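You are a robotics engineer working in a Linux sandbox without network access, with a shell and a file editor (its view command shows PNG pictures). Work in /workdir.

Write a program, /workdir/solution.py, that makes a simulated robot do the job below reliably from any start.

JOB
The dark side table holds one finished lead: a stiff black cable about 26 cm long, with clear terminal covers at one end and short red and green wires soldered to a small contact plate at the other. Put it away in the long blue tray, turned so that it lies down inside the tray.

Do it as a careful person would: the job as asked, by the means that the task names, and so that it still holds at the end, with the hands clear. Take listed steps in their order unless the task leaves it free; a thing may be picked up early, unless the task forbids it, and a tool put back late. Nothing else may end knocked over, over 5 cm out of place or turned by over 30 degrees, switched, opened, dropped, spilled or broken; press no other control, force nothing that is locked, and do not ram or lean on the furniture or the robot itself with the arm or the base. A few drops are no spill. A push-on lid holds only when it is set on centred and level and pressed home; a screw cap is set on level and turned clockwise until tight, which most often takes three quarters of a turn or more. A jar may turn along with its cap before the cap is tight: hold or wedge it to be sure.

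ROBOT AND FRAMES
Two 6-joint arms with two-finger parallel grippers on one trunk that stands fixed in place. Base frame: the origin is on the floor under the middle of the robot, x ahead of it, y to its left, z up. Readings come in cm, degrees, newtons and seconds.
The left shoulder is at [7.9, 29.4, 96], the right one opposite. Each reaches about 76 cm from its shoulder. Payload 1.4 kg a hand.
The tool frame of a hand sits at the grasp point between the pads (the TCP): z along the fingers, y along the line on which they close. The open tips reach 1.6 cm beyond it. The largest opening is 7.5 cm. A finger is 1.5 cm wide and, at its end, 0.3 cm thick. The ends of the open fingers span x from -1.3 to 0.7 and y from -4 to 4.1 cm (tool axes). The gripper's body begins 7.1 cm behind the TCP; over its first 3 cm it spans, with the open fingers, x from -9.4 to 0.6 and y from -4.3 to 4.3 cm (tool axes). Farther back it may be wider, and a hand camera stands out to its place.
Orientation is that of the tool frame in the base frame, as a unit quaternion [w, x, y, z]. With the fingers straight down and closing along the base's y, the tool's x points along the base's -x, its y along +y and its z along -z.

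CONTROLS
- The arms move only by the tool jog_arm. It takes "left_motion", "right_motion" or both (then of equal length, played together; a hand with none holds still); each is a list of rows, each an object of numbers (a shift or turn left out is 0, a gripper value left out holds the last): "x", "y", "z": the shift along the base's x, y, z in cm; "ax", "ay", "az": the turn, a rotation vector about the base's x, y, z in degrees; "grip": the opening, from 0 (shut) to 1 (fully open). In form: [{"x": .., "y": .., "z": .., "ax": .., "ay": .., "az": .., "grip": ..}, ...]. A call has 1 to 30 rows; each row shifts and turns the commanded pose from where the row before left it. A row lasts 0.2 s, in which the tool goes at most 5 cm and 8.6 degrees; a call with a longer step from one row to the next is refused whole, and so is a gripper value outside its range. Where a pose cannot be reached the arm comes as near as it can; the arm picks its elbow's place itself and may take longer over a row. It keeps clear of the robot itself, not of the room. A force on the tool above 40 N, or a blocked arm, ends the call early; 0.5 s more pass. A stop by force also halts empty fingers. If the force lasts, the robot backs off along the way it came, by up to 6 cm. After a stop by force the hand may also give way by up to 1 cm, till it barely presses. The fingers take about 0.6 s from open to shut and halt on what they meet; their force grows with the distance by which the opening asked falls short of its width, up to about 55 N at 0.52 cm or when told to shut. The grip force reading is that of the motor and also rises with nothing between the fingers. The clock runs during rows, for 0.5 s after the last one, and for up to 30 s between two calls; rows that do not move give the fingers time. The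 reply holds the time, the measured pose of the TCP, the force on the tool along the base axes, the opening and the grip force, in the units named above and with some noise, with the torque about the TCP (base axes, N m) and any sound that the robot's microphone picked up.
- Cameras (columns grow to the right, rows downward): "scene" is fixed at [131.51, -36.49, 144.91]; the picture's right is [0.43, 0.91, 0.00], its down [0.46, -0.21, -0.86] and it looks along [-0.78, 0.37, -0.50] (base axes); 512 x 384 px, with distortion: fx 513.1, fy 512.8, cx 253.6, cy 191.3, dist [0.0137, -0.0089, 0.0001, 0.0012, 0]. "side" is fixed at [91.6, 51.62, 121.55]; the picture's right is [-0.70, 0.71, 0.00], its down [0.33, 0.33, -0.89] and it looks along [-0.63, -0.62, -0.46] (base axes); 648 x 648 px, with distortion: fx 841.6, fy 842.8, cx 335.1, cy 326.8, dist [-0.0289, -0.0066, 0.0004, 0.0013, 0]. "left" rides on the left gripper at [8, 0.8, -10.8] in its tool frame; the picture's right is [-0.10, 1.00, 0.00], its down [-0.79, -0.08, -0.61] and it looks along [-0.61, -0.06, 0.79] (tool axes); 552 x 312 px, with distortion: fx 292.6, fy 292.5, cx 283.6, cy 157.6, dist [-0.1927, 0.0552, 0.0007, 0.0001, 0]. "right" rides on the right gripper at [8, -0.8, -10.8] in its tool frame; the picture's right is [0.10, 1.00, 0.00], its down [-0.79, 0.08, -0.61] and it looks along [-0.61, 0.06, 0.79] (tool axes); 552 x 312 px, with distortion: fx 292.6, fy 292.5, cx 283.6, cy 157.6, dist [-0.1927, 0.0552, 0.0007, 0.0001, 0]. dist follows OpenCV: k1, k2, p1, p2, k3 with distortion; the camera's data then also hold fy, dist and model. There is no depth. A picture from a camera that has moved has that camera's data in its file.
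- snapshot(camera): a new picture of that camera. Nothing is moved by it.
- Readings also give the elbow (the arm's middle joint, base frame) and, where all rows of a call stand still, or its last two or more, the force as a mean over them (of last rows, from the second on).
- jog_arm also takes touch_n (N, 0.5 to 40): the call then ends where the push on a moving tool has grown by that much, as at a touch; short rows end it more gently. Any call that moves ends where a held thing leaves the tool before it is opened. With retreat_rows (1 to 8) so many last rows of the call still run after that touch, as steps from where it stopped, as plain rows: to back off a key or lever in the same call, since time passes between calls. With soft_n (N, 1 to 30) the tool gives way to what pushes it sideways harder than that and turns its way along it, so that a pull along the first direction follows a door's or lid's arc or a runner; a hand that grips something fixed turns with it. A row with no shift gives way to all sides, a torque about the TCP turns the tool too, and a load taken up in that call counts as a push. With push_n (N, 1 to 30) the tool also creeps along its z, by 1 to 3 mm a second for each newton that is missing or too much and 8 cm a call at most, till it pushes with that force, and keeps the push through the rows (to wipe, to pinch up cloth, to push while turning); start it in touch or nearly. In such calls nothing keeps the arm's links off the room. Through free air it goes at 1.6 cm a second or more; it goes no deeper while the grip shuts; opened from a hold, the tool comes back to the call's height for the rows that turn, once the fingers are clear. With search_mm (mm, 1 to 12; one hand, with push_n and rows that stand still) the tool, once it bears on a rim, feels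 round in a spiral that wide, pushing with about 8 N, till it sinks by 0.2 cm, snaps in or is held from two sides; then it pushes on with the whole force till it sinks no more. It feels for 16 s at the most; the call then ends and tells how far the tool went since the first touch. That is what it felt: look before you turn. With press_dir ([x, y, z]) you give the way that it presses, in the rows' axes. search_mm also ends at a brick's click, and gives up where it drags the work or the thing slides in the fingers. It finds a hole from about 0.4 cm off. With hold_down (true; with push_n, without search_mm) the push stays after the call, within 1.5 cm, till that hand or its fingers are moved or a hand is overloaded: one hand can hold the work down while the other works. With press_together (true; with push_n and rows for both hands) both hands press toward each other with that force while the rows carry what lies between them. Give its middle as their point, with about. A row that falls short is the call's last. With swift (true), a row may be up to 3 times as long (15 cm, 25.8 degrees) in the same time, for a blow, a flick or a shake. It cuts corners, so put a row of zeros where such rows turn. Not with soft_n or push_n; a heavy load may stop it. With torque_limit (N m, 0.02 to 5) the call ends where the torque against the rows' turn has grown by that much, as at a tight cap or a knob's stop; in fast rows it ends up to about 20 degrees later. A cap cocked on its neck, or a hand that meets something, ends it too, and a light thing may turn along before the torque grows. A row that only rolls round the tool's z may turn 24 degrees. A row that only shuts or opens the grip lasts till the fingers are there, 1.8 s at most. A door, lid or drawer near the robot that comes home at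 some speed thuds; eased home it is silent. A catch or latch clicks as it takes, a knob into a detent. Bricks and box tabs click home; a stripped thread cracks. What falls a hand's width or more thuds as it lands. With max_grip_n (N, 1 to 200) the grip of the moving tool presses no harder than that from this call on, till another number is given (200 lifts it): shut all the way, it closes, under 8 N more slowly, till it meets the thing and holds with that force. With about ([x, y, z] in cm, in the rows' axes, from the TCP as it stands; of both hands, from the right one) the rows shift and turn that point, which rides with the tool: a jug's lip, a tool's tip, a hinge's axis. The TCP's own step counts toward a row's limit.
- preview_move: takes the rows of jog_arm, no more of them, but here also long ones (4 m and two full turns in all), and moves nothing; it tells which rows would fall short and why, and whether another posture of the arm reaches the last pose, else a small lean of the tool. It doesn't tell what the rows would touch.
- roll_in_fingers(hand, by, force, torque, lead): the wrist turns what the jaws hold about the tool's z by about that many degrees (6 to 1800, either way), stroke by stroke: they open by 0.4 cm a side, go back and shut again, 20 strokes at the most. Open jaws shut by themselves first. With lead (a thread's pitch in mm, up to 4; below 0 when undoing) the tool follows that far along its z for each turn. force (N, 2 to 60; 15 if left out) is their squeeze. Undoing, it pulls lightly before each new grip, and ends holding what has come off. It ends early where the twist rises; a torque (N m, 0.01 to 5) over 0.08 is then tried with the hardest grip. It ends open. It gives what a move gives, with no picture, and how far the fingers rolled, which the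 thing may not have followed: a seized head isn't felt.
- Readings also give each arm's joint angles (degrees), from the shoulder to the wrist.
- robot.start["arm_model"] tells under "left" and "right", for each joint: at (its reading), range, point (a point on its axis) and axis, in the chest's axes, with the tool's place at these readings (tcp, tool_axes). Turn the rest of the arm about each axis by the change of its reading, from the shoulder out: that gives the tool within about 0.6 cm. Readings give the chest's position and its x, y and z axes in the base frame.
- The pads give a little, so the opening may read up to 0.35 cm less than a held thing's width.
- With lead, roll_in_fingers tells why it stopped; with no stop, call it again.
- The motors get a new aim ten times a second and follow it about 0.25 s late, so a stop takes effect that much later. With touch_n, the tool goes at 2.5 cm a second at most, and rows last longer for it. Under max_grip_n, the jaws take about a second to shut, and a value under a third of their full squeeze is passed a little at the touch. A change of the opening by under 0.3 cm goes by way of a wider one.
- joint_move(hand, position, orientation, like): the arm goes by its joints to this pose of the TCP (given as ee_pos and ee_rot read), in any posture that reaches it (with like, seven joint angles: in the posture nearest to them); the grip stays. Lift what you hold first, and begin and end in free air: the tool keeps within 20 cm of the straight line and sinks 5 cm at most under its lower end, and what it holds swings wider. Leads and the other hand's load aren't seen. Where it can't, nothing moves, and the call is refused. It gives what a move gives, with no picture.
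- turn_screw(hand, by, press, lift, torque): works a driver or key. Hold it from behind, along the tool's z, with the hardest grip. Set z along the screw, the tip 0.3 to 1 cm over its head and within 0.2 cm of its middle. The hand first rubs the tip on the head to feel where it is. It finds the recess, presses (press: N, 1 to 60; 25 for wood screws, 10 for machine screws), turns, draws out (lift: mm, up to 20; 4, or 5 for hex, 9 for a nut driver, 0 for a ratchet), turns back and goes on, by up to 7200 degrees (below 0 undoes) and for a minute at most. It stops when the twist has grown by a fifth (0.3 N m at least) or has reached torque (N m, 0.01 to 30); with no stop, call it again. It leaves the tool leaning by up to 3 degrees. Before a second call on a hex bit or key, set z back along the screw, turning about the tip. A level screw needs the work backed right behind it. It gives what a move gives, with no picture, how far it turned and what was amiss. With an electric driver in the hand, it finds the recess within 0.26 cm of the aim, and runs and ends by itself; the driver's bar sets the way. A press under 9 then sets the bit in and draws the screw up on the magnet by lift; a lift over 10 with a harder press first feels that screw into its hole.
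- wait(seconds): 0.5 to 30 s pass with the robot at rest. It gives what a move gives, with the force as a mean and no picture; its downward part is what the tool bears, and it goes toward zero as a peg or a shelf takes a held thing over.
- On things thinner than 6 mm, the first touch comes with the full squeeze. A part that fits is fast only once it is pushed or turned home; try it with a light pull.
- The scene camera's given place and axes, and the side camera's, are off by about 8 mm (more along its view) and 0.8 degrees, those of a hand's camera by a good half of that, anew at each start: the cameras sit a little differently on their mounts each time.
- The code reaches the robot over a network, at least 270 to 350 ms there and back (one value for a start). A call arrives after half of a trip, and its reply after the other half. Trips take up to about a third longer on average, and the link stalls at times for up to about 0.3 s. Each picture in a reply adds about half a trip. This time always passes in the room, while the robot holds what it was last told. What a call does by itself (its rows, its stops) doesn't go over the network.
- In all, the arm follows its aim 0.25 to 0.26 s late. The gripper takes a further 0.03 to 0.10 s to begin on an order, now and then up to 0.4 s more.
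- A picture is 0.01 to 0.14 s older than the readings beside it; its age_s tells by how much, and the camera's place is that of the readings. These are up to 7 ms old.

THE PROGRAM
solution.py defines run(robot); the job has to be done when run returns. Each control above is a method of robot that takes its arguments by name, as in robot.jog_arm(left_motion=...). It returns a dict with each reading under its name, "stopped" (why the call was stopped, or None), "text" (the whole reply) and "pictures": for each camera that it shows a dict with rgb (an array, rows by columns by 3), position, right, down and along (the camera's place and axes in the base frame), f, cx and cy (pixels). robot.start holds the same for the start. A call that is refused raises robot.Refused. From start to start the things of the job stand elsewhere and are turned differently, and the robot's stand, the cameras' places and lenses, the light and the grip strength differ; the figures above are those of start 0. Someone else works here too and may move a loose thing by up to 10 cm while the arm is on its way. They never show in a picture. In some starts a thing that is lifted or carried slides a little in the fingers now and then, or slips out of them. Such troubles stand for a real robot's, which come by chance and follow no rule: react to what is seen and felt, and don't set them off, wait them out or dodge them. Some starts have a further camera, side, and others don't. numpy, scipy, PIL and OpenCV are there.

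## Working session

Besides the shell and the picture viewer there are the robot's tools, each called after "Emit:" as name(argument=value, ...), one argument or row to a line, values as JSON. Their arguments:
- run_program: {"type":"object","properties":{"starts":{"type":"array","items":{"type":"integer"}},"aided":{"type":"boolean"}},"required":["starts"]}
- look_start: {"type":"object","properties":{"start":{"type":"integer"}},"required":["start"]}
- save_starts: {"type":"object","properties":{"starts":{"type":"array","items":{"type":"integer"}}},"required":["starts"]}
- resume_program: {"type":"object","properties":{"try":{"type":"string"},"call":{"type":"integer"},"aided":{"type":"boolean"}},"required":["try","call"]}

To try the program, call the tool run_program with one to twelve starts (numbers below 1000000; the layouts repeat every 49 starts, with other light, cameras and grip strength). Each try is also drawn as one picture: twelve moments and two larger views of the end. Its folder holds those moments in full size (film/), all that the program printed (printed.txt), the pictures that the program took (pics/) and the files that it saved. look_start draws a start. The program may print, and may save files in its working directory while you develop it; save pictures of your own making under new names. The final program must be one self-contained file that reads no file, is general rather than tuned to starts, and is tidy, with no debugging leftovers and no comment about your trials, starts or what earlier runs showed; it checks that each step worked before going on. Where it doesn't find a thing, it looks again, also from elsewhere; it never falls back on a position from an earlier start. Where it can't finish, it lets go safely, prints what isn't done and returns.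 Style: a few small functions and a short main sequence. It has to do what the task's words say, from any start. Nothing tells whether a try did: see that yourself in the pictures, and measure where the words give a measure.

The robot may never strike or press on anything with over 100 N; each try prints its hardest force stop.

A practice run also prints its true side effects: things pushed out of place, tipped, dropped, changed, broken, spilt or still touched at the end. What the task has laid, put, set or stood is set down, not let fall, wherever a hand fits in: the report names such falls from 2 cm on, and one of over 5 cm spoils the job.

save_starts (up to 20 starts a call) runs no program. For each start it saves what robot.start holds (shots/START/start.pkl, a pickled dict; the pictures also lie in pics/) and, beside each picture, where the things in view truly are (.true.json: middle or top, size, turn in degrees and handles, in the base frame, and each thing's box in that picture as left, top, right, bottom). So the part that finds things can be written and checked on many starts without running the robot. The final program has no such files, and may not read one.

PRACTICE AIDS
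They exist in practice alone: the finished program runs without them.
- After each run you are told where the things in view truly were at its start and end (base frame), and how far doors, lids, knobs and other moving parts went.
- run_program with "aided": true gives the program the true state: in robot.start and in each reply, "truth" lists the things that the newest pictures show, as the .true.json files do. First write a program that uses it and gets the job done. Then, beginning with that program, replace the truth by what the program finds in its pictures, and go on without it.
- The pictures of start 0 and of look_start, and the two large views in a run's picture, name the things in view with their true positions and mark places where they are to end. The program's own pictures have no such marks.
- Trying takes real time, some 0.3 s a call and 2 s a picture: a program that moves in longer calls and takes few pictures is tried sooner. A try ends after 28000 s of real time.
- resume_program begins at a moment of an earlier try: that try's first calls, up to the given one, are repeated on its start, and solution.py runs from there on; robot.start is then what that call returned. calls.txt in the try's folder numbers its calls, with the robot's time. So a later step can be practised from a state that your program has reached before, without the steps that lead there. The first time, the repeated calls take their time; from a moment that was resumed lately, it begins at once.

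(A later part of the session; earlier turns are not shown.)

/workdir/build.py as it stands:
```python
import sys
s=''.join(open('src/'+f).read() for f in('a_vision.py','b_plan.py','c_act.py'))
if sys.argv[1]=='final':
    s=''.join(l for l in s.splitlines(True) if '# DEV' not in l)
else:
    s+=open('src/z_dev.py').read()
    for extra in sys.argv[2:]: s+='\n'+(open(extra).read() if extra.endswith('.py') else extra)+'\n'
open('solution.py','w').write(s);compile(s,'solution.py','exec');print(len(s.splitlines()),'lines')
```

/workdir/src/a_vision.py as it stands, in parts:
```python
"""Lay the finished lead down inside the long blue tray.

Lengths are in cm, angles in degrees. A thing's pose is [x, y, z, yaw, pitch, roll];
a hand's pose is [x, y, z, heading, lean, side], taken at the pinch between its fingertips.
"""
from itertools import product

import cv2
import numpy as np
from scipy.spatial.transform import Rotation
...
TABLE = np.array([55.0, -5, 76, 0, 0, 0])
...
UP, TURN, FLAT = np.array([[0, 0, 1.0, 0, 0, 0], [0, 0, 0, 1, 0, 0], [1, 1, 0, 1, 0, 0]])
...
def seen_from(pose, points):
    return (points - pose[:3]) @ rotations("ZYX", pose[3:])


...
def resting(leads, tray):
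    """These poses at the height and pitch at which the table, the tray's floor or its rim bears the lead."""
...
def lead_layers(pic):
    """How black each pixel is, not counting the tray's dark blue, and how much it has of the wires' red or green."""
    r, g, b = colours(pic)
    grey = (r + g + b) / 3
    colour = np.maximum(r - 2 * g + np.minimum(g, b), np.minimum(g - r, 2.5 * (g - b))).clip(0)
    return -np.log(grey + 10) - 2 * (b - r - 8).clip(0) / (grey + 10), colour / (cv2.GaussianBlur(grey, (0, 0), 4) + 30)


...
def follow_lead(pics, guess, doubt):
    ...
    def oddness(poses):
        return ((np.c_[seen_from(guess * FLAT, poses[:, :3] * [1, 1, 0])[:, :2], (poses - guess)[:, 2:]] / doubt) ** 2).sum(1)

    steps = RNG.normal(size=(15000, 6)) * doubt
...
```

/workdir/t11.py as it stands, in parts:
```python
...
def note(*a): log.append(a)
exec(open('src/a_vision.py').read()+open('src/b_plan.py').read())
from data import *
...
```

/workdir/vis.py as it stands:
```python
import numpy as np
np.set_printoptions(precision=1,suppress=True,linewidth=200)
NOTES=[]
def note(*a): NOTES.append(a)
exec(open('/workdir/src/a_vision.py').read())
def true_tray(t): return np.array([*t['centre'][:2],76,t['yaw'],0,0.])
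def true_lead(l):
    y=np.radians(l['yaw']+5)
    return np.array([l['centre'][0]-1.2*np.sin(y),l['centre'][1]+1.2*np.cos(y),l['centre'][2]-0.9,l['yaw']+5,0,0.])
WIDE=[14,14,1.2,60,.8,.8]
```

Emit:
run_program(
  starts=[32,47,48,36],
  aided=true,
)

```text
start 32: the program ran to its end; ended at 137 s after 54 calls; force stops 0; side effects: none; picture: runs/015_start32/film.png
truly, at the start (base frame, cm): soldered lead middle [42.8, 6.4, 77.1], turned 124.0 degrees; done tray top [52.6, -15.1, 76.4], turned -142.0 degrees; blue finished-work tray middle [52.6, -15.1, 78.0], turned -142.0 degrees; spare notched contact plate middle [38.4, -41.0, 85.7], turned -135.0 degrees; top left small parts cabinet drawer middle [46.1, -39.5, 87.0], slid to 0.0 (shut 0.0, open 12.5); top second small parts cabinet drawer middle [41.5, -44.0, 87.0], slid to 0.0 (shut 0.0, open 12.5); spare notched contact plate middle [41.3, -43.8, 85.7], turned -110.0 degrees; second left small parts cabinet drawer middle [46.1, -39.5, 79.7], slid to 0.0 (shut 0.0, open 12.5); second second small parts cabinet drawer middle [41.5, -44.0, 79.7], slid to 0.0 (shut 0.0, open 12.5); top third small parts cabinet drawer middle [37.0, -48.6, 87.0], slid to 0.0 (shut 0.0, open 12.5); sponge middle [24.7, -31.8, 63.6]; third left small parts cabinet drawer middle [46.1, -39.5, 72.4], slid to 0.0 (shut 0.0, open 12.5); second third small parts cabinet drawer middle [37.0, -48.6, 79.7], slid to 0.0 (shut 0.0, open 12.5); third second small parts cabinet drawer middle [41.5, -44.0, 72.4], slid to 0.0 (shut 0.0, open 12.5); top right small parts cabinet drawer middle [32.4, -53.2, 87.0], slid to 0.0 (shut 0.0, open 12.5); third third small parts cabinet drawer middle [37.0, -48.6, 72.4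], slid to 0.0 (shut 0.0, open 12.5)
truly, at the end (base frame, cm): soldered lead middle [53.2, -15.7, 77.6], turned 31.0 degrees; done tray top [52.6, -15.2, 76.4], turned -142.0 degrees; spare notched contact plate middle [38.4, -41.0, 85.7], turned -135.0 degrees; rubber grommet middle [33.5, -45.9, 85.5], turned -135.0 degrees; top left small parts cabinet drawer middle [46.1, -39.5, 87.0], slid to 0.0 (shut 0.0, open 12.5); top second small parts cabinet drawer middle [41.5, -44.0, 87.0], slid to 0.0 (shut 0.0, open 12.5); spare notched contact plate middle [41.3, -43.8, 85.7], turned -110.0 degrees; rubber grommet middle [36.3, -47.1, 85.5], turned -135.0 degrees; top third small parts cabinet drawer middle [37.0, -48.6, 87.0], slid to 0.0 (shut 0.0, open 12.5); top right small parts cabinet drawer middle [32.4, -53.2, 87.0], slid to 0.0 (shut 0.0, open 12.5); second left small parts cabinet drawer middle [46.1, -39.5, 79.7], slid to 0.0 (shut 0.0, open 12.5); second second small parts cabinet drawer middle [41.5, -44.0, 79.7], slid to 0.0 (shut 0.0, open 12.5); second third small parts cabinet drawer middle [37.0, -48.6, 79.7], slid to 0.0 (shut 0.0, open 12.5); blue finished-work tray middle [52.6, -15.2, 78.0], turned -142.0 degrees; second right small parts cabinet drawer middle [32.4, -53.2, 79.7], slid to 0.0 (shut 0.0, open 12.5); third left small parts cabinet drawer middle [46.1, -39.5, 72.4], slid to 0.0 (shut 0.0, open 12.5)
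truly, parts that move: top left small parts cabinet drawer slides from 0 (shut) to 125 (open) mm: 0 at the start, 0 to 0 on the way, 0 at the end; top second small parts cabinet drawer slides from 0 (shut) to 125 (open) mm: 0 at the start, 0 to 0 on the way, 0 at the end; second left small parts cabinet drawer slides from 0 (shut) to 125 (open) mm: 0 at the start, 0 to 0 on the way, 0 at the end; second second small parts cabinet drawer slides from 0 (shut) to 125 (open) mm: 0 at the start, 0 to 0 on the way, 0 at the end; top third small parts cabinet drawer slides from 0 (shut) to 125 (open) mm: 0 at the start, 0 to 0 on the way, 0 at the end; third left small parts cabinet drawer slides from 0 (shut) to 125 (open) mm: 0 at the start, 0 to 0 on the way, 0 at the end; second third small parts cabinet drawer slides from 0 (shut) to 125 (open) mm: 0 at the start, 0 to 0 on the way, 0 at the end; third second small parts cabinet drawer slides from 0 (shut) to 125 (open) mm: 0 at the start, 0 to 0 on the way, 0 at the end
Setback: the lead was moved.
The lead lies in the tray.

start 47: the program ran to its end; ended at 141 s after 54 calls; force stops 0; side effects: none; picture: runs/015_start47/film.png
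truly, at the start (base frame, cm): soldered lead middle [34.5, 5.3, 76.9], turned -138.0 degrees; done tray top [51.3, -6.7, 76.4], turned -137.0 degrees; blue finished-work tray middle [51.3, -6.7, 78.0], turned -137.0 degrees; spare notched contact plate middle [42.0, -37.4, 85.7], turned -135.0 degrees; top left small parts cabinet drawer middle [49.6, -35.9, 87.0], slid to 0.0 (shut 0.0, open 12.5); top second small parts cabinet drawer middle [45.1, -40.5, 87.0], slid to 0.0 (shut 0.0, open 12.5); spare notched contact plate middle [44.8, -40.2, 85.7], turned -110.0 degrees; second left small parts cabinet drawer middle [49.6, -35.9, 79.7], slid to 0.0 (shut 0.0, open 12.5); top third small parts cabinet drawer middle [40.5, -45.1, 87.0], slid to 0.0 (shut 0.0, open 12.5); second second small parts cabinet drawer middle [45.1, -40.5, 79.7], slid to 0.0 (shut 0.0, open 12.5); sponge middle [28.3, -28.3, 63.6]; spare notched contact plate middle [47.6, -43.1, 85.7], turned -85.0 degrees; second third small parts cabinet drawer middle [40.5, -45.1, 79.7], slid to 0.0 (shut 0.0, open 12.5); third left small parts cabinet drawer middle [49.6, -35.9, 72.4], slid to 0.0 (shut 0.0, open 12.5); top right small parts cabinet drawer middle [36.0, -49.6, 87.0], slid to 0.0 (shut 0.0, open 12.5); third second small parts cabinet drawer middle [45.1, -40.5, 72.4], slid to 0.0 (shut 0.0, open 12.5)
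truly, at the end (base frame, cm): soldered lead middle [50.6, -5.9, 77.6], turned -144.0 degrees; done tray top [51.2, -6.6, 76.4], turned -137.0 degrees; spare notched contact plate middle [42.0, -37.4, 85.7], turned -135.0 degrees; rubber grommet middle [37.0, -42.4, 85.5], turned -135.0 degrees; rubber grommet middle [39.8, -43.5, 85.5], turned -135.0 degrees; top second small parts cabinet drawer middle [45.1, -40.5, 87.0], slid to 0.0 (shut 0.0, open 12.5); top third small parts cabinet drawer middle [40.5, -45.1, 87.0], slid to 0.0 (shut 0.0, open 12.5); top left small parts cabinet drawer middle [49.6, -35.9, 87.0], slid to 0.0 (shut 0.0, open 12.5); top right small parts cabinet drawer middle [36.0, -49.6, 87.0], slid to 0.0 (shut 0.0, open 12.5); second second small parts cabinet drawer middle [45.1, -40.5, 79.7], slid to 0.0 (shut 0.0, open 12.5); second third small parts cabinet drawer middle [40.5, -45.1, 79.7], slid to 0.0 (shut 0.0, open 12.5); second left small parts cabinet drawer middle [49.6, -35.9, 79.7], slid to 0.0 (shut 0.0, open 12.5); second right small parts cabinet drawer middle [36.0, -49.6, 79.7], slid to 0.0 (shut 0.0, open 12.5); sponge middle [28.3, -28.3, 63.6]; third second small parts cabinet drawer middle [45.1, -40.5, 72.4], slid to 0.0 (shut 0.0, open 12.5); third third small parts cabinet drawer middle [40.5, -45.1, 72.4], slid to 0.0 (shut 0.0, open 12.5)
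truly, parts that move: top left small parts cabinet drawer slides from 0 (shut) to 125 (open) mm: 0 at the start, 0 to 0 on the way, 0 at the end; top second small parts cabinet drawer slides from 0 (shut) to 125 (open) mm: 0 at the start, 0 to 0 on the way, 0 at the end; second left small parts cabinet drawer slides from 0 (shut) to 125 (open) mm: 0 at the start, 0 to 0 on the way, 0 at the end; top third small parts cabinet drawer slides from 0 (shut) to 125 (open) mm: 0 at the start, 0 to 0 on the way, 0 at the end; second second small parts cabinet drawer slides from 0 (shut) to 125 (open) mm: 0 at the start, 0 to 0 on the way, 0 at the end; second third small parts cabinet drawer slides from 0 (shut) to 125 (open) mm: 0 at the start, 0 to 0 on the way, 0 at the end; third left small parts cabinet drawer slides from 0 (shut) to 125 (open) mm: 0 at the start, 0 to 0 on the way, 0 at the end; top right small parts cabinet drawer slides from 0 (shut) to 125 (open) mm: 0 at the start, 0 to 0 on the way, 0 at the end
Setback: the lead was moved.
The lead lies in the tray.

start 48: the program ran to its end; ended at 144 s after 56 calls; force stops 0; side effects: none; picture: runs/015_start48/film.png
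truly, at the start (base frame, cm): soldered lead middle [43.8, 0.4, 77.2], turned 33.0 degrees; done tray top [54.1, -3.9, 76.4], turned -140.0 degrees; spare notched contact plate middle [42.0, -37.4, 85.7], turned -135.0 degrees; top left small parts cabinet drawer middle [49.6, -35.9, 87.0], slid to 0.0 (shut 0.0, open 12.5); blue finished-work tray middle [54.1, -3.9, 78.0], turned -140.0 degrees; top second small parts cabinet drawer middle [45.1, -40.5, 87.0], slid to 0.0 (shut 0.0, open 12.5); spare notched contact plate middle [44.8, -40.2, 85.7], turned -110.0 degrees; second left small parts cabinet drawer middle [49.6, -35.9, 79.7], slid to 0.0 (shut 0.0, open 12.5); top third small parts cabinet drawer middle [40.5, -45.1, 87.0], slid to 0.0 (shut 0.0, open 12.5); second second small parts cabinet drawer middle [45.1, -40.5, 79.7], slid to 0.0 (shut 0.0, open 12.5); sponge middle [28.3, -28.3, 63.6]; spare notched contact plate middle [47.6, -43.1, 85.7], turned -85.0 degrees; second third small parts cabinet drawer middle [40.5, -45.1, 79.7], slid to 0.0 (shut 0.0, open 12.5); third left small parts cabinet drawer middle [49.6, -35.9, 72.4], slid to 0.0 (shut 0.0, open 12.5); top right small parts cabinet drawer middle [36.0, -49.6, 87.0], slid to 0.0 (shut 0.0, open 12.5); third second small parts cabinet drawer middle [45.1, -40.5, 72.4], slid to 0.0 (shut 0.0, open 12.5)
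truly, at the end (base frame, cm): soldered lead middle [54.1, -4.0, 77.6], turned 35.0 degrees; done tray top [54.3, -3.7, 76.4], turned -140.0 degrees; spare notched contact plate middle [42.0, -37.4, 85.7], turned -135.0 degrees; rubber grommet middle [37.0, -42.4, 85.5], turned -135.0 degrees; rubber grommet middle [39.8, -43.5, 85.5], turned -135.0 degrees; top second small parts cabinet drawer middle [45.1, -40.5, 87.0], slid to 0.0 (shut 0.0, open 12.5); top third small parts cabinet drawer middle [40.5, -45.1, 87.0], slid to 0.0 (shut 0.0, open 12.5); top left small parts cabinet drawer middle [49.6, -35.9, 87.0], slid to 0.0 (shut 0.0, open 12.5); top right small parts cabinet drawer middle [36.0, -49.6, 87.0], slid to 0.0 (shut 0.0, open 12.5); second second small parts cabinet drawer middle [45.1, -40.5, 79.7], slid to 0.0 (shut 0.0, open 12.5); second third small parts cabinet drawer middle [40.5, -45.1, 79.7], slid to 0.0 (shut 0.0, open 12.5); second left small parts cabinet drawer middle [49.6, -35.9, 79.7], slid to 0.0 (shut 0.0, open 12.5); second right small parts cabinet drawer middle [36.0, -49.6, 79.7], slid to 0.0 (shut 0.0, open 12.5); sponge middle [28.3, -28.3, 63.6]; third second small parts cabinet drawer middle [45.1, -40.5, 72.4], slid to 0.0 (shut 0.0, open 12.5); third third small parts cabinet drawer middle [40.5, -45.1, 72.4], slid to 0.0 (shut 0.0, open 12.5)
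truly, parts that move: top left small parts cabinet drawer slides from 0 (shut) to 125 (open) mm: 0 at the start, 0 to 0 on the way, 0 at the end; top second small parts cabinet drawer slides from 0 (shut) to 125 (open) mm: 0 at the start, 0 to 0 on the way, 0 at the end; second left small parts cabinet drawer slides from 0 (shut) to 125 (open) mm: 0 at the start, 0 to 0 on the way, 0 at the end; top third small parts cabinet drawer slides from 0 (shut) to 125 (open) mm: 0 at the start, 0 to 0 on the way, 0 at the end; second second small parts cabinet drawer slides from 0 (shut) to 125 (open) mm: 0 at the start, 0 to 0 on the way, 0 at the end; second third small parts cabinet drawer slides from 0 (shut) to 125 (open) mm: 0 at the start, 0 to 0 on the way, 0 at the end; third left small parts cabinet drawer slides from 0 (shut) to 125 (open) mm: 0 at the start, 0 to 0 on the way, 0 at the end; top right small parts cabinet drawer slides from 0 (shut) to 125 (open) mm: 0 at the start, 0 to 0 on the way, 0 at the end
Setback: the lead was moved.
The lead lies in the tray.

start 36: the program ran to its end; ended at 149 s after 58 calls; force stops 0; side effects: none; picture: runs/015_start36/film.png
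truly, at the start (base frame, cm): soldered lead middle [37.0, 4.2, 77.0], turned 151.0 degrees; done tray top [59.0, -8.8, 76.4], turned -135.0 degrees; spare notched contact plate middle [42.0, -37.4, 85.7], turned -135.0 degrees; rubber grommet middle [37.0, -42.4, 85.5], turned -135.0 degrees; top left small parts cabinet drawer middle [49.6, -35.9, 87.0], slid to 0.0 (shut 0.0, open 12.5); top second small parts cabinet drawer middle [45.1, -40.5, 87.0], slid to 0.0 (shut 0.0, open 12.5); spare notched contact plate middle [44.8, -40.3, 85.7], turned -110.0 degrees; rubber grommet middle [39.8, -43.5, 85.5], turned -135.0 degrees; top third small parts cabinet drawer middle [40.5, -45.1, 87.0], slid to 0.0 (shut 0.0, open 12.5); second left small parts cabinet drawer middle [49.6, -35.9, 79.7], slid to 0.0 (shut 0.0, open 12.5); second second small parts cabinet drawer middle [45.1, -40.5, 79.7], slid to 0.0 (shut 0.0, open 12.5); rubber grommet middle [41.0, -46.4, 85.5], turned -135.0 degrees; top right small parts cabinet drawer middle [35.9, -49.6, 87.0], slid to 0.0 (shut 0.0, open 12.5); second third small parts cabinet drawer middle [40.5, -45.1, 79.7], slid to 0.0 (shut 0.0, open 12.5); sponge middle [28.3, -28.3, 63.6]; blue finished-work tray middle [59.0, -8.8, 78.0], turned -135.0 degrees
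truly, at the end (base frame, cm): soldered lead middle [58.4, -8.4, 77.6], turned -141.0 degrees; done tray top [59.3, -8.6, 76.4], turned -135.0 degrees; spare notched contact plate middle [42.0, -37.4, 85.7], turned -135.0 degrees; rubber grommet middle [37.0, -42.4, 85.5], turned -135.0 degrees; rubber grommet middle [39.8, -43.5, 85.5], turned -135.0 degrees; top second small parts cabinet drawer middle [45.1, -40.5, 87.0], slid to 0.0 (shut 0.0, open 12.5); top third small parts cabinet drawer middle [40.5, -45.1, 87.0], slid to 0.0 (shut 0.0, open 12.5); top left small parts cabinet drawer middle [49.6, -35.9, 87.0], slid to 0.0 (shut 0.0, open 12.5); top right small parts cabinet drawer middle [35.9, -49.6, 87.0], slid to 0.0 (shut 0.0, open 12.5); second second small parts cabinet drawer middle [45.1, -40.5, 79.7], slid to 0.0 (shut 0.0, open 12.5); second third small parts cabinet drawer middle [40.5, -45.1, 79.7], slid to 0.0 (shut 0.0, open 12.5); second left small parts cabinet drawer middle [49.6, -35.9, 79.7], slid to 0.0 (shut 0.0, open 12.5); second right small parts cabinet drawer middle [35.9, -49.6, 79.7], slid to 0.0 (shut 0.0, open 12.5); sponge middle [28.3, -28.3, 63.6]; third second small parts cabinet drawer middle [45.1, -40.5, 72.4], slid to 0.0 (shut 0.0, open 12.5); third third small parts cabinet drawer middle [40.5, -45.1, 72.4], slid to 0.0 (shut 0.0, open 12.5)
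truly, parts that move: top left small parts cabinet drawer slides from 0 (shut) to 125 (open) mm: 0 at the start, 0 to 0 on the way, 0 at the end; top second small parts cabinet drawer slides from 0 (shut) to 125 (open) mm: 0 at the start, 0 to 0 on the way, 0 at the end; top third small parts cabinet drawer slides from 0 (shut) to 125 (open) mm: 0 at the start, 0 to 0 on the way, 0 at the end; second left small parts cabinet drawer slides from 0 (shut) to 125 (open) mm: 0 at the start, 0 to 0 on the way, 0 at the end; second second small parts cabinet drawer slides from 0 (shut) to 125 (open) mm: 0 at the start, 0 to 0 on the way, 0 at the end; top right small parts cabinet drawer slides from 0 (shut) to 125 (open) mm: 0 at the start, 0 to 0 on the way, 0 at the end; second third small parts cabinet drawer slides from 0 (shut) to 125 (open) mm: 0 at the start, 0 to 0 on the way, 0 at the end; second right small parts cabinet drawer slides from 0 (shut) to 125 (open) mm: 0 at the start, 0 to 0 on the way, 0 at the end
Setback: the lead was moved.
The lead lies in the tray.
```

```bash
cd /workdir && for r in 32 47 48 36; do echo == $r; grep -E '^(INJECT|put|held|touch|SOUND|STOP)' runs/015_start$r/notes.txt | cut -c1-150; done; grep -v "# DEV" src/c_act.py | sed -n 1,175p
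```

```text
== 32
INJECT stale lead [-6.9 -0.3  0.   8.4  0.   0. ]
INJECT stale tray [2.6 5.9 0.  0.6 0.  0. ]
touch [ 0.2  0.2  0.4 -0.3 -0.1 -0.9] 4.19
put [ 52.7  -9.9  76.7  38.8   5.  -15. ] 10.77 [ 11.  -15.3   0.2 -91.5   0.1  -9.4] False
held [-0.2 -0.1 -0.1 -0.5 -0.9  5.5] [-0.8  0.   0.1] [-1.  1.  5.] 0.34 0.70
put [ 52.2 -14.9  76.7  35.4   5.   -5. ] 0.20 [-0.3 -5.3 -3.8 -4.1  0.3  9.5] True
held [-0.4  0.   0.1 -0.3  1.7  7. ] [-0.5 -0.2 -0.1] [-0.8  1.   5. ] 0.34 0.78
put [ 52.5 -14.5  76.7  35.7   5.   -5. ] 0.50 [ 0.3  0.2 -3.7  0.3 -0.1  0.1] True
touch [ 0.2  0.  -0.1 -0.   0.6 -0.5] 0.49
== 47
INJECT stale lead [ 1.6  2.2  0.  -0.4  0.   0. ]
INJECT stale tray [-2.5  2.4  0.  -1.2  0.   0. ]
touch [ 0.2 -0.2  0.2  0.3  0.1  0.6] 4.22
put [  50.1   -4.7   76.7 -141.1    0.    10. ] 1.18 [ 15.3 -10.5   0.3  -6.7   0.3  12.4] False
held [-0.5  0.1  0.4 -2.1 -0.7 -1.2] [-0.3  0.3 -0.5] [0. 1. 0.] 0.62 0.27
put [  52.2   -6.8   76.7 -142.6    0.    20. ] 2.78 [ 2.  -1.9 -4.3 -1.5  0.1  9.3] True
touch [ 0.2 -0.4  0.4  0.2 -0.3  1. ] 0.48
== 48
INJECT stale lead [5.3 3.9 0.  8.4 0.  0. ]
INJECT stale tray [-8.4 -0.9  0.   4.2  0.   0. ]
touch [ 0.3 -0.2  0.8  0.2 -0.1  0.8] 4.18
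put [  44.7   -4.6   76.7 -137.5    0.     5. ] 0.17 [ 0.7 -4.5 -0.3  6.4  0.4  2.8] False
held [-0.4 -0.4 -0.1 -0.4 -0.8 -5.7] [-0.4  0.1  0.2] [-1. -1.  0.] 0.85 0.89
put [  54.3   -3.8   76.7 -139.6    0.    15. ] 4.32 [ 9.3  0.9 -4.7 -2.1 -0.   9.6] True
held [  0.   -0.   -0.   -2.    0.3 -23. ] [-0.5  0.   0.1] [-0.4 -1.   0. ] 0.80 0.88
put [  54.    -3.9   76.7 -137.4    0.    15. ] 4.23 [ 0.1 -0.1 -2.9  1.9  0.   1.8] True
touch [ 0.5 -0.5  0.4 -0.2 -0.4  1.2] 0.49
== 36
INJECT stale lead [ 4.9  2.8  0.  -4.6  0.   0. ]
INJECT stale tray [-6.3 -1.2  0.  -4.2  0.   0. ]
touch [0.2 0.2 0.8 0.  0.1 0.9] 4.19
put [ 52.7 -10.2  76.7  35.7  24.    0. ] 0.00 [ 15.9 -16.6  -0.4  62.   -0.2  -3.1] False
held [ -0.4  -2.2  -1.   -7.2  -0.9 -10.1] [-0.5 -1.7  0.7] [ 1. -1. 24.] 0.57 0.46
put [ 61.5 -10.6  76.7  39.4  24.  -15. ] 2.21 [  8.6  -0.5  -4.7   3.7  -0.4 -15. ] True
held [ 0.4  0.1  0.2  0.6 -0.9 13.4] [-0.1 -0.2 -0.2] [-0.5 -1.  24. ] 0.87 0.85
put [ 59.5  -7.9  76.7  42.4  24.  -10. ] 0.84 [-2.2  2.7 -4.7  3.4 -0.6  4.5] True
held [ 0.1 -0.   0.2 -1.7 -1.8 -0.5] [-0.1 -0.1 -0.2] [-0.1 -1.  24. ] 0.77 0.89
put [ 59.4  -7.8  76.7  42.   24.  -10. ] 0.82 [ 0.   0.6 -3.3 -0.6  1.2 -0.4] True
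touch [ 1.   0.1  0.4 -0.   1.8 -0.7] 0.49
# ------------------------------------------------------------------ moving

class Rig:
    """The robot, its latest readings, and what the pictures have told so far."""

    def __init__(self, robot):
        self.robot, self.reading = robot, robot.start
        self.aim = {hand: self.pose(hand) for hand in HANDS}
        self.fixed_cameras = {name: {} for name in ("scene", "side") if name in robot.start["pictures"]}
        self.tray = None
        self.tried = []

    def pose(self, hand):
        w, x, y, z = self.reading[hand + "_ee_rot"]
        turn = Rotation.from_quat([x, y, z, w])
        heading, side, tip = (turn * Rotation.from_euler("y", np.pi)).as_euler("ZXY", degrees=True)
        return np.r_[self.reading[hand + "_ee_pos"] + turn.apply(PINCH), unwound(hand, heading), -tip, side]

    def opening(self, hand):
        return self.reading[hand + "_opening"]

    def holding(self, hand):
        return 0.33 < self.opening(hand) < 0.9

    def jog(self, hand, rows):
        """Play the rows; False if they were refused or cut short."""
        for first in range(0, len(rows), 30):
            try:
                self.reading = self.robot.jog_arm(**{hand + "_motion": rows[first:first + 30]})
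            except self.robot.Refused:
                return False
            if self.reading["stopped"] or hand + " hand out of reach" in self.reading["text"]:
                return False
        return True

    def picture(self, camera):
        pic = self.robot.snapshot(camera=camera)["pictures"][camera]
        if camera in HANDS:
            return {**pic, "fingers": finger_mask(pic, self.pose(camera), self.opening(camera))}
        return pic


def move(rig, hand, goal, speed=3.0, opening=None):
    """Take the hand's aim to a pose, at so many cm a row. False if it is held up or falls short."""
    path = route(hand, rig.aim[hand], goal, speed)
    axes = tool_axes(path)
    turns = Rotation.from_matrix(axes[1:] @ axes[:-1].swapaxes(1, 2)).as_rotvec(degrees=True)
    steps = np.c_[np.diff(path[:, :3] - axes @ PINCH, axis=0), turns]
    rows = [dict(zip(("x", "y", "z", "ax", "ay", "az"), step.tolist())) for step in steps]
    if opening is not None:
        rows[0]["grip"] = float(opening / FULL_OPENING)
    done = rig.jog(hand, rows) and np.all(np.abs(rig.pose(hand) - goal) < [3.5, 3.5, 3.5, 8, 8, 8])
    rig.aim[hand] = goal if done else rig.pose(hand)
    return done


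def set_opening(rig, hand, opening):
    rig.jog(hand, [{"grip": opening / FULL_OPENING}])


def touch_down(rig, hand, pose):
    """Sink onto a pose in small steps till the hand no longer follows. False if it doesn't end near the pose."""
    if np.linalg.norm((pose - rig.aim[hand])[:2]) > 1:
        move(rig, hand, pose + (rig.aim[hand] - pose) * UP, speed=1.2)
    if move(rig, hand, pose + 1.5 * UP, speed=1.2):
        miss = (pose - rig.pose(hand)) * [1, 1, 0, 0, 0, 0]
        if np.linalg.norm(miss) > 0.5:
            move(rig, hand, rig.aim[hand] + miss)
    while rig.pose(hand)[2] > pose[2] - 2.5:
        before = rig.pose(hand)[2]
        done = move(rig, hand, rig.aim[hand] - 0.6 * UP)
        now = rig.pose(hand)[2]
        if not done or now - rig.aim[hand][2] > 1.2 + 4 * max(before - now - 0.2, 0):
            break
    return np.all(np.abs(rig.pose(hand) - pose)[:3] < [1.5, 1.5, 2.5])


def let_go(rig, hand):
    """Ease off, so that the fingers drag nothing along, and open them a little."""
    move(rig, hand, rig.aim[hand] + (rig.pose(hand) - rig.aim[hand] + 0.9) * UP)
    set_opening(rig, hand, 2.2)


def rise(rig, hand):
    """Take a low hand up, clear of the tray and the lead."""
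    pose = rig.aim[hand]
    height = TABLE[2] + CLEAR_HEIGHT - pose[2]
    if height > 1:
        move(rig, hand, pose + height * np.r_[0.15 * homeward(hand, pose), 1, 0, 0, 0], speed=2)


def park(rig, hands=HANDS):
    for hand in hands:
        if np.linalg.norm((rig.pose(hand) - PARKED[hand])[:3]) > 3:
            rise(rig, hand)
            move(rig, hand, PARKED[hand])


def overlook(rig, hand, target, heading):
    """Bring this hand high over the target, with the other one out of its way."""
    park(rig, set(HANDS) - {hand})
    rise(rig, hand)
    move(rig, hand, viewpoint(hand, target, heading), opening=FULL_OPENING)


# ------------------------------------------------------------------ looking

def locate_tray(rig):
    """Find the tray with no guess at its place, and correct the fixed cameras' places by it."""
    park(rig)
    for camera in [*rig.fixed_cameras, *HANDS]:
        if camera in HANDS:
            overlook(rig, camera, TABLE, -ARM_BASE[camera][1])
        seen = fit_tray([rig.picture(camera)], TABLE, [14, 14, 1.2, 60, 0.8, 0.8], 0.5)
        if seen is not None:
            break
    expect(seen is not None, "the tray was not found")
    rig.tray = seen * FLAT + TABLE * UP
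    for camera in rig.fixed_cameras:
        pic = rig.picture(camera)
        seen = fit_tray([pic], rig.tray, [2, 2, 1.5, 1.5, 1, 1], 0.3)
        rig.fixed_cameras[camera] = anchored(pic, rig.tray if seen is None else seen, rig.tray)


def fixed_views(rig):
    """New pictures from the fixed cameras. Follows the tray in them, in case it has been moved."""
    pics = [{**rig.picture(camera), **place} for camera, place in rig.fixed_cameras.items()]
    seen = fit_tray(pics, rig.tray, [5, 5, 0.01, 10, 0.01, 0.01], 0.25)
    if seen is not None:
        rig.tray = seen * FLAT + TABLE * UP
    return pics


def match_to_arm(rig, hand, seen):
    """Shift the tray and the fixed cameras, so that the arm's readings bring the hand to what they show."""
    pinch = rig.pose(hand)[None, :3]
    shift = (pinch - placed(seen_from(seen, pinch), rig.tray))[0] * [1, 1, 0]
    rig.tray[:3] += shift
    for place in rig.fixed_cameras.values():
        place["position"] = place["position"] + shift


def survey(rig):
    """Where the lead is, by the fixed cameras together with a hand's, from one place after another."""
    if rig.tray is None:
        locate_tray(rig)
    outlooks = [("right", rig.tray, wrap(rig.tray[3] - 30, 180) + 30), ("left", TABLE, -30), ("right", TABLE, 30)]
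    for count, (hand, target, heading) in enumerate(outlooks):
        overlook(rig, hand, target, heading)
        pics, pic = fixed_views(rig), rig.picture(hand)
        seen = fit_tray([pic], rig.tray, [3, 3, 1.5, 3.5, 3.5, 3.5], 0.4)
        if seen is not None and count == 0:
            match_to_arm(rig, hand, seen)
        pics = [{**fixed, **place} for fixed, place in zip(pics, rig.fixed_cameras.values())]
        lead = find_lead(pics + [pic if seen is None else {**pic, **anchored(pic, seen, rig.tray)}], rig.tray)
        if lead is not None:
            return lead
    raise Setback("the lead was not found")


def tray_under(rig, hand):
    """The tray's pose, set sideways and turned to where the hand sees it right below; None if it doesn't."""
    seen = fit_tray([rig.picture(hand)], rig.tray, [2, 2, 1, 3, 3, 3], 0.2)
    if seen is None:
        return None
    pinch, turn = rig.pose(hand)[:3], seen * TURN
    offset = placed(np.array([[seen_from(rig.tray, pinch)[0], seen_from(seen, pinch)[1], 0]]), turn)[0]
    return np.r_[pinch[:2] - offset[:2], TABLE[2], turn[3:]]


def grip_as_seen(pics, hand, pose, lead, grip):
    """The grip, with the place along the lead at which the pictures show the hand at this pose to hold it."""
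    guess = lead + (pose[3] - pinches(hand, lead, grip)[0, 0, 3]) * TURN
    guess[:3] += pose[:3] - [*pinches(hand, guess, grip)[0, 0, :2], TABLE[2] + CABLE_RADIUS]
    seen, cable, wires = follow_lead(pics, guess, [3, 0.7, 0.7, 3, 2, 15])
```

```bash
cd /workdir && python3 - <<'EOF'
from vis import *
try: print(resting(np.reshape([],(-1,6)),TABLE).shape)
except Exception as e: print('ERR',repr(e))
import scipy;print(scipy.__version__)
EOF
cat > inj_blind.py <<'EOF'
_fit = fit_tray; _find = find_lead; _n = []
def fit_tray(pics, guess, doubt, least_share):
    if doubt[0] == 14 and "fingers" not in pics[0]: return None
    return _fit(pics, guess, doubt, least_share)
def find_lead(pics, tray):
    _n.append(1)
    if len(_n) <= _SKIP: return None
    return _find(pics[-1:] if len(_n) == _SKIP + 1 else pics, tray)
EOF
python3 build.py dev inj_blind.py "_NOSIDE=True; _SKIP=1"
```

```text
(0, 6)
1.16.1
760 lines
```

Emit:
run_program(
  starts=[35,38,16],
  aided=true,
)

```text
start 35: the program ran to its end; ended at 125 s after 50 calls; force stops 0; side effects: none; picture: runs/016_start35/film.png
truly, at the start (base frame, cm): soldered lead middle [32.9, -3.2, 77.2], turned 157.0 degrees; done tray top [55.5, -12.4, 76.4], turned -135.0 degrees; spare notched contact plate middle [38.4, -41.0, 85.7], turned -135.0 degrees; top left small parts cabinet drawer middle [46.1, -39.5, 87.0], slid to 0.0 (shut 0.0, open 12.5); top second small parts cabinet drawer middle [41.5, -44.0, 87.0], slid to 0.0 (shut 0.0, open 12.5); rubber grommet middle [33.5, -45.9, 85.5], turned -135.0 degrees; rubber grommet middle [36.3, -47.1, 85.5], turned -135.0 degrees; second left small parts cabinet drawer middle [46.1, -39.5, 79.7], slid to 0.0 (shut 0.0, open 12.5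); top third small parts cabinet drawer middle [37.0, -48.6, 87.0], slid to 0.0 (shut 0.0, open 12.5); second second small parts cabinet drawer middle [41.5, -44.0, 79.7], slid to 0.0 (shut 0.0, open 12.5); second third small parts cabinet drawer middle [37.0, -48.6, 79.7], slid to 0.0 (shut 0.0, open 12.5); top right small parts cabinet drawer middle [32.4, -53.2, 87.0], slid to 0.0 (shut 0.0, open 12.5); third left small parts cabinet drawer middle [46.1, -39.5, 72.4], slid to 0.0 (shut 0.0, open 12.5); third second small parts cabinet drawer middle [41.5, -44.0, 72.4], slid to 0.0 (shut 0.0, open 12.5); second right small parts cabinet drawer middle [32.4, -53.2, 79.7], slid to 0.0 (shut 0.0, open 12.5); blue finished-work tray middle [55.5, -12.4, 78.0], turned -135.0 degrees
truly, at the end (base frame, cm): soldered lead middle [55.0, -11.7, 77.6], turned -142.0 degrees; done tray top [55.5, -12.4, 76.4], turned -135.0 degrees; spare notched contact plate middle [38.4, -41.0, 85.7], turned -135.0 degrees; rubber grommet middle [33.5, -45.9, 85.5], turned -135.0 degrees; top left small parts cabinet drawer middle [46.1, -39.5, 87.0], slid to 0.0 (shut 0.0, open 12.5); top second small parts cabinet drawer middle [41.5, -44.0, 87.0], slid to 0.0 (shut 0.0, open 12.5); spare notched contact plate middle [41.3, -43.8, 85.7], turned -110.0 degrees; rubber grommet middle [36.3, -47.1, 85.5], turned -135.0 degrees; top third small parts cabinet drawer middle [37.0, -48.6, 87.0], slid to 0.0 (shut 0.0, open 12.5); top right small parts cabinet drawer middle [32.4, -53.2, 87.0], slid to 0.0 (shut 0.0, open 12.5); second left small parts cabinet drawer middle [46.1, -39.5, 79.7], slid to 0.0 (shut 0.0, open 12.5); second second small parts cabinet drawer middle [41.5, -44.0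, 79.7], slid to 0.0 (shut 0.0, open 12.5); second third small parts cabinet drawer middle [37.0, -48.6, 79.7], slid to 0.0 (shut 0.0, open 12.5); second right small parts cabinet drawer middle [32.4, -53.2, 79.7], slid to 0.0 (shut 0.0, open 12.5); third left small parts cabinet drawer middle [46.1, -39.5, 72.4], slid to 0.0 (shut 0.0, open 12.5); third second small parts cabinet drawer middle [41.5, -44.0, 72.4], slid to 0.0 (shut 0.0, open 12.5)
truly, parts that move: top left small parts cabinet drawer slides from 0 (shut) to 125 (open) mm: 0 at the start, 0 to 0 on the way, 0 at the end; top second small parts cabinet drawer slides from 0 (shut) to 125 (open) mm: 0 at the start, 0 to 0 on the way, 0 at the end; second left small parts cabinet drawer slides from 0 (shut) to 125 (open) mm: 0 at the start, 0 to 0 on the way, 0 at the end; top third small parts cabinet drawer slides from 0 (shut) to 125 (open) mm: 0 at the start, 0 to 0 on the way, 0 at the end; second second small parts cabinet drawer slides from 0 (shut) to 125 (open) mm: 0 at the start, 0 to 0 on the way, 0 at the end; second third small parts cabinet drawer slides from 0 (shut) to 125 (open) mm: 0 at the start, 0 to 0 on the way, 0 at the end; top right small parts cabinet drawer slides from 0 (shut) to 125 (open) mm: 0 at the start, 0 to 0 on the way, 0 at the end; third left small parts cabinet drawer slides from 0 (shut) to 125 (open) mm: 0 at the start, 0 to 0 on the way, 0 at the end
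The lead lies in the tray.

start 38: the program ran to its end; ended at 107 s after 47 calls; force stops 0; side effects: none; picture: runs/016_start38/film.png
truly, at the start (base frame, cm): soldered lead middle [43.1, 0.4, 76.8], turned -108.0 degrees; done tray top [62.6, -5.3, 76.4], turned -135.0 degrees; spare notched contact plate middle [45.5, -33.9, 85.7], turned -135.0 degrees; rubber grommet middle [40.5, -38.9, 85.5], turned -135.0 degrees; top left small parts cabinet drawer middle [53.2, -32.4, 87.0], slid to 0.0 (shut 0.0, open 12.5); top second small parts cabinet drawer middle [48.6, -37.0, 87.0], slid to 0.0 (shut 0.0, open 12.5); spare notched contact plate middle [48.4, -36.7, 85.7], turned -110.0 degrees; rubber grommet middle [43.4, -40.0, 85.5], turned -135.0 degrees; top third small parts cabinet drawer middle [44.1, -41.5, 87.0], slid to 0.0 (shut 0.0, open 12.5); second left small parts cabinet drawer middle [53.2, -32.4, 79.7], slid to 0.0 (shut 0.0, open 12.5); second second small parts cabinet drawer middle [48.6, -37.0, 79.7], slid to 0.0 (shut 0.0, open 12.5); top right small parts cabinet drawer middle [39.5, -46.1, 87.0], slid to 0.0 (shut 0.0, open 12.5); second third small parts cabinet drawer middle [44.1, -41.5, 79.7], slid to 0.0 (shut 0.0, open 12.5); sponge middle [31.8, -24.7, 63.6]; second right small parts cabinet drawer middle [39.5, -46.1, 79.7], slid to 0.0 (shut 0.0, open 12.5); blue finished-work tray middle [62.6, -5.3, 78.0], turned -135.0 degrees
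truly, at the end (base frame, cm): soldered lead middle [62.0, -4.8, 77.6], turned -141.0 degrees; done tray top [62.6, -5.3, 76.4], turned -135.0 degrees; rubber grommet middle [40.5, -38.9, 85.5], turned -135.0 degrees; spare notched contact plate middle [45.5, -33.9, 85.7], turned -135.0 degrees; rubber grommet middle [43.4, -40.0, 85.5], turned -135.0 degrees; top third small parts cabinet drawer middle [44.1, -41.5, 87.0], slid to 0.0 (shut 0.0, open 12.5); top second small parts cabinet drawer middle [48.6, -37.0, 87.0], slid to 0.0 (shut 0.0, open 12.5); top right small parts cabinet drawer middle [39.5, -46.1, 87.0], slid to 0.0 (shut 0.0, open 12.5); spare notched contact plate middle [48.4, -36.7, 85.7], turned -110.0 degrees; top left small parts cabinet drawer middle [53.2, -32.4, 87.0], slid to 0.0 (shut 0.0, open 12.5); second third small parts cabinet drawer middle [44.1, -41.5, 79.7], slid to 0.0 (shut 0.0, open 12.5); second second small parts cabinet drawer middle [48.6, -37.0, 79.7], slid to 0.0 (shut 0.0, open 12.5); second right small parts cabinet drawer middle [39.5, -46.1, 79.7], slid to 0.0 (shut 0.0, open 12.5); second left small parts cabinet drawer middle [53.2, -32.4, 79.7], slid to 0.0 (shut 0.0, open 12.5); sponge middle [31.8, -24.7, 63.6]; third third small parts cabinet drawer middle [44.1, -41.5, 72.4], slid to 0.0 (shut 0.0, open 12.5)
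truly, parts that move: top left small parts cabinet drawer slides from 0 (shut) to 125 (open) mm: 0 at the start, 0 to 0 on the way, 0 at the end; top second small parts cabinet drawer slides from 0 (shut) to 125 (open) mm: 0 at the start, 0 to 0 on the way, 0 at the end; top third small parts cabinet drawer slides from 0 (shut) to 125 (open) mm: 0 at the start, 0 to 0 on the way, 0 at the end; second left small parts cabinet drawer slides from 0 (shut) to 125 (open) mm: 0 at the start, 0 to 0 on the way, 0 at the end; second second small parts cabinet drawer slides from 0 (shut) to 125 (open) mm: 0 at the start, 0 to 0 on the way, 0 at the end; top right small parts cabinet drawer slides from 0 (shut) to 125 (open) mm: 0 at the start, 0 to 0 on the way, 0 at the end; second third small parts cabinet drawer slides from 0 (shut) to 125 (open) mm: 0 at the start, 0 to 0 on the way, 0 at the end; second right small parts cabinet drawer slides from 0 (shut) to 125 (open) mm: 0 at the start, 0 to 0 on the way, 0 at the end
The lead lies in the tray.

start 16: the program ran to its end; ended at 237 s after 82 calls; force stops 0; side effects: none; picture: runs/016_start16/film.png
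truly, at the start (base frame, cm): soldered lead middle [50.7, 16.8, 77.1], turned -38.0 degrees; done tray top [66.1, -1.8, 76.4], turned -135.0 degrees; spare notched contact plate middle [49.1, -30.4, 85.7], turned -135.0 degrees; rubber grommet middle [44.1, -35.3, 85.5], turned -135.0 degrees; rubber grommet middle [46.9, -36.5, 85.5], turned -135.0 degrees; top second small parts cabinet drawer middle [52.1, -33.4, 87.0], slid to 0.0 (shut 0.0, open 12.5); spare notched contact plate middle [51.9, -33.2, 85.7], turned -110.0 degrees; top third small parts cabinet drawer middle [47.6, -38.0, 87.0], slid to 0.0 (shut 0.0, open 12.5); top left small parts cabinet drawer middle [56.7, -28.9, 87.0], slid to 0.0 (shut 0.0, open 12.5); top right small parts cabinet drawer middle [43.0, -42.6, 87.0], slid to 0.0 (shut 0.0, open 12.5); rubber grommet middle [48.0, -39.3, 85.5], turned -135.0 degrees; sponge middle [35.4, -21.2, 63.6]; second second small parts cabinet drawer middle [52.1, -33.4, 79.7], slid to 0.0 (shut 0.0, open 12.5); second third small parts cabinet drawer middle [47.6, -38.0, 79.7], slid to 0.0 (shut 0.0, open 12.5); second left small parts cabinet drawer middle [56.7, -28.9, 79.7], slid to 0.0 (shut 0.0, open 12.5); second right small parts cabinet drawer middle [43.0, -42.6, 79.7], slid to 0.0 (shut 0.0, open 12.5)
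truly, at the end (base frame, cm): soldered lead middle [66.5, -3.3, 77.6], turned 40.0 degrees; done tray top [66.3, -1.6, 76.4], turned -135.0 degrees; spare notched contact plate middle [49.1, -30.4, 85.7], turned -135.0 degrees; top right small parts cabinet drawer middle [43.0, -42.6, 87.0], slid to 0.0 (shut 0.0, open 12.5); top third small parts cabinet drawer middle [47.6, -38.0, 87.0], slid to 0.0 (shut 0.0, open 12.5); top second small parts cabinet drawer middle [52.1, -33.4, 87.0], slid to 0.0 (shut 0.0, open 12.5); second right small parts cabinet drawer middle [43.0, -42.6, 79.7], slid to 0.0 (shut 0.0, open 12.5); second third small parts cabinet drawer middle [47.6, -38.0, 79.7], slid to 0.0 (shut 0.0, open 12.5); top left small parts cabinet drawer middle [56.7, -28.9, 87.0], slid to 0.0 (shut 0.0, open 12.5); second second small parts cabinet drawer middle [52.1, -33.4, 79.7], slid to 0.0 (shut 0.0, open 12.5); second left small parts cabinet drawer middle [56.7, -28.9, 79.7], slid to 0.0 (shut 0.0, open 12.5); third right small parts cabinet drawer middle [43.0, -42.6, 72.4], slid to 0.0 (shut 0.0, open 12.5); third third small parts cabinet drawer middle [47.6, -38.0, 72.4], slid to 0.0 (shut 0.0, open 12.5); sponge middle [35.4, -21.2, 63.6]; third second small parts cabinet drawer middle [52.1, -33.4, 72.4], slid to 0.0 (shut 0.0, open 12.5); third left small parts cabinet drawer middle [56.7, -28.9, 72.4], slid to 0.0 (shut 0.0, open 12.5)
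truly, parts that move: top second small parts cabinet drawer slides from 0 (shut) to 125 (open) mm: 0 at the start, 0 to 0 on the way, 0 at the end; top third small parts cabinet drawer slides from 0 (shut) to 125 (open) mm: 0 at the start, 0 to 0 on the way, 0 at the end; top left small parts cabinet drawer slides from 0 (shut) to 125 (open) mm: 0 at the start, 0 to 0 on the way, 0 at the end; top right small parts cabinet drawer slides from 0 (shut) to 125 (open) mm: 0 at the start, 0 to 0 on the way, 0 at the end; second second small parts cabinet drawer slides from 0 (shut) to 125 (open) mm: 0 at the start, 0 to 0 on the way, 0 at the end; second third small parts cabinet drawer slides from 0 (shut) to 125 (open) mm: 0 at the start, 0 to 0 on the way, 0 at the end; second left small parts cabinet drawer slides from 0 (shut) to 125 (open) mm: 0 at the start, 0 to 0 on the way, 0 at the end; second right small parts cabinet drawer slides from 0 (shut) to 125 (open) mm: 0 at the start, 0 to 0 on the way, 0 at the end
The lead lies in the tray.
```

```bash
cd /workdir && python3 - <<'EOF'
a=open('src/a_vision.py').read()
old=a[:a.index('from itertools')]
a=a.replace(old,'''"""Lay the finished lead down inside the long blue tray.

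The shapes of the tray and the lead are fitted to the pictures. One hand pinches the cable, turns it along the tray
and sets it down on the tray's floor; a last look confirms that it lies there.

Lengths are in cm, angles in degrees. A thing's pose is [x, y, z, yaw, pitch, roll];
a hand's pose is [x, y, z, heading, lean, side], taken at the pinch between its fingertips.
"""
''')
a=a.replace('''    return -np.log(grey + 10) - 2 * (b - r - 8).clip(0) / (grey + 10), colour / (cv2.GaussianBlur(grey, (0, 0), 4) + 30)
''','''    dark = -np.log(grey + 10) - 2 * (b - r - 8).clip(0) / (grey + 10)
    return dark, colour / (cv2.GaussianBlur(grey, (0, 0), 4) + 30)
''')
a=a.replace('''        return ((np.c_[seen_from(guess * FLAT, poses[:, :3] * [1, 1, 0])[:, :2], (poses - guess)[:, 2:]] / doubt) ** 2).sum(1)
''','''        shifts = seen_from(guess * FLAT, poses[:, :3])[:, :2]
        return ((np.c_[shifts, (poses - guess)[:, 2:]] / doubt) ** 2).sum(1)
''')
open('src/a_vision.py','w').write(a)
EOF
python3 build.py final && awk 'length>120{print FILENAME": "FNR": "length}' solution.py; python3 -m pyflakes solution.py 2>&1 | head; python3 - <<'EOF'
import ast,re
s=open('/workdir/solution.py').read();t=ast.parse(s)
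names=[n.name for n in ast.walk(t) if isinstance(n,(ast.FunctionDef,ast.ClassDef))]+[x.id for n in t.body if isinstance(n,ast.Assign) for tg in n.targets for x in ast.walk(tg) if isinstance(x,ast.Name)]
print('unused',[n for n in names if len(re.findall(r'\b'+n+r'\b',s))<2])
print(len([n for n in t.body if isinstance(n,ast.FunctionDef)]),'functions; longest',sorted(((n.end_lineno-n.lineno+1,n.name) for n in t.body if isinstance(n,ast.FunctionDef)),reverse=True)[:5])
print(re.findall(r'open\(|pickle|note\(|truth|DEV',s))
EOF
sed -n '/^def grip_as_seen/,$p' solution.py
```

```text
704 lines
python3.13: No module named pyflakes
unused ['run', '__init__']
58 functions; longest [(25, 'plan'), (22, 'move_lead'), (17, 'find_lead'), (16, 'survey'), (16, 'line_up_with_tray')]
[]
def grip_as_seen(pics, hand, pose, lead, grip):
    """The grip, with the place along the lead at which the pictures show the hand at this pose to hold it."""
    guess = lead + (pose[3] - pinches(hand, lead, grip)[0, 0, 3]) * TURN
    guess[:3] += pose[:3] - [*pinches(hand, guess, grip)[0, 0, :2], TABLE[2] + CABLE_RADIUS]
    seen, cable, wires = follow_lead(pics, guess, [3, 0.7, 0.7, 3, 2, 15])
    return np.r_[seen_from(seen, pose[:3])[0], grip[1:]] if cable > 0.3 and wires > 0.3 else grip


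# ------------------------------------------------------------------ the job

def line_up_with_cable(rig, hand, lead, grip, pose):
    """Bring the open fingers down over the cable, steered by the hand's camera. Gives the pose to pinch at."""
    overlook(rig, hand, lead, pose[3])
    opening = np.clip(2 * room_at(rig.tray, pose) - 5, 2.2, 4.2)
    seen = lead
    for height, doubt in (7.5, [1.6, 1.1, 0.8, 2.5, 3, 15]), (3.5, [1.2, 0.4, 0.6, 2, 2.5, 12]):
        expect(move(rig, hand, pose + height * UP, speed=2, opening=opening), "the hand was held up over the lead")
        now = find_lead(fixed_views(rig), rig.tray)
        expect(now is None or np.linalg.norm((now - lead)[:2]) < 2.5, "the lead was moved")
        seen, cable, _ = follow_lead([rig.picture(hand)], seen, doubt)
        expect(cable > 0.3, "the lead did not show under the hand")
        nearest = np.r_[seen_from(seen, pose[:3])[0], grip[1:]]
        pose = pose + (pinches(hand, seen, nearest)[0, 0] - pose) * FLAT
    ground = TABLE[2] + TRAY_FLOOR * (beyond_rim(rig.tray, pose[:3]) < 0)
    return np.r_[pose[:2], ground + CABLE_RADIUS, pose[3:]]


def carry(rig, hand, pose):
    """Take the held lead up, across and down again till it hangs over a pose. False if it is lost or held up."""
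    over = pose + CARRY_HEIGHT * UP
    path = [(rig.aim[hand] + (over - rig.aim[hand] + 0.7) * UP, 1.2), (over, 2), (pose + HANG_HEIGHT * UP, 1.2)]
    return all(move(rig, hand, stop, speed) and rig.holding(hand) for stop, speed in path)


def line_up_with_tray(rig, hand, lead, grip, excess):
    """Carry the lead to where it is seen to hang over the tray's floor. Gives the pose to lay it down at."""
    tray, in_sight = rig.tray, False
    for _ in range(5):
        (pose,), (cost,) = best_put(hand, grip, tray, *tray_goals(lead, tray))
        expect(np.isfinite(cost), "the tray is out of reach")
        miss = pose - rig.pose(hand)
        if in_sight and np.linalg.norm(miss[:2]) < 3 and abs(miss[3]) < 10:
            return pose
        expect(carry(rig, hand, pose + excess * UP), "the lead slipped out or was held up on its way")
        pics, under = fixed_views(rig), tray_under(rig, hand)
        in_sight = under is not None
        tray = under if in_sight else rig.tray
        pics = [{**pic, **anchored(pic, rig.tray, tray)} for pic in pics]
        grip = grip_as_seen(pics, hand, rig.pose(hand) - excess * UP, lead, grip)
    raise Setback("the lead could not be lined up with the tray")


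def move_lead(rig, lead):
    """Lay the lead into the tray, or down at a stopover if no hand reaches both. Failing that, put it back."""
    hand, grip, origin, goal = plan(lead, rig.tray, rig.tried)
    rig.tried.append((hand, grip[1]))
    origin = line_up_with_cable(rig, hand, lead, grip, origin)
    expect(touch_down(rig, hand, origin), "the fingers did not get down to the cable")
    excess = rig.pose(hand)[2] - origin[2]  # how much too high the arm reads with its fingertips on the ground
    set_opening(rig, hand, 0)
    try:
        expect(rig.holding(hand), "the fingers missed the cable")
        if goal is None:
            goal = line_up_with_tray(rig, hand, lead, grip, excess)
        else:
            expect(carry(rig, hand, goal + excess * UP), "the lead slipped out or was held up on its way")
        expect(touch_down(rig, hand, goal + excess * UP), "the lead did not come down all the way")
        expect(rig.holding(hand), "the lead slipped out as it came down")
    except Setback:
        if rig.holding(hand) and carry(rig, hand, origin + excess * UP):
            touch_down(rig, hand, origin + excess * UP)
        raise
    finally:
        let_go(rig, hand)


def put_away(rig):
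    """Work till the lead is seen to lie down in the tray. False if that doesn't come about."""
    for attempts_left in reversed(range(ATTEMPTS + 1)):
        try:
            lead = survey(rig)
            if lies_in_tray(lead, rig.tray):
                return True
            if attempts_left:
                move_lead(rig, lead)
        except Setback as setback:
            print(f"Setback: {setback}.")
            rig.tray = None
    return False


def run(robot):
    rig = Rig(robot)
    done = put_away(rig)
    park(rig)
    print("The lead lies in the tray." if done else "Not done: the lead was not seen to lie down in the tray.")
```

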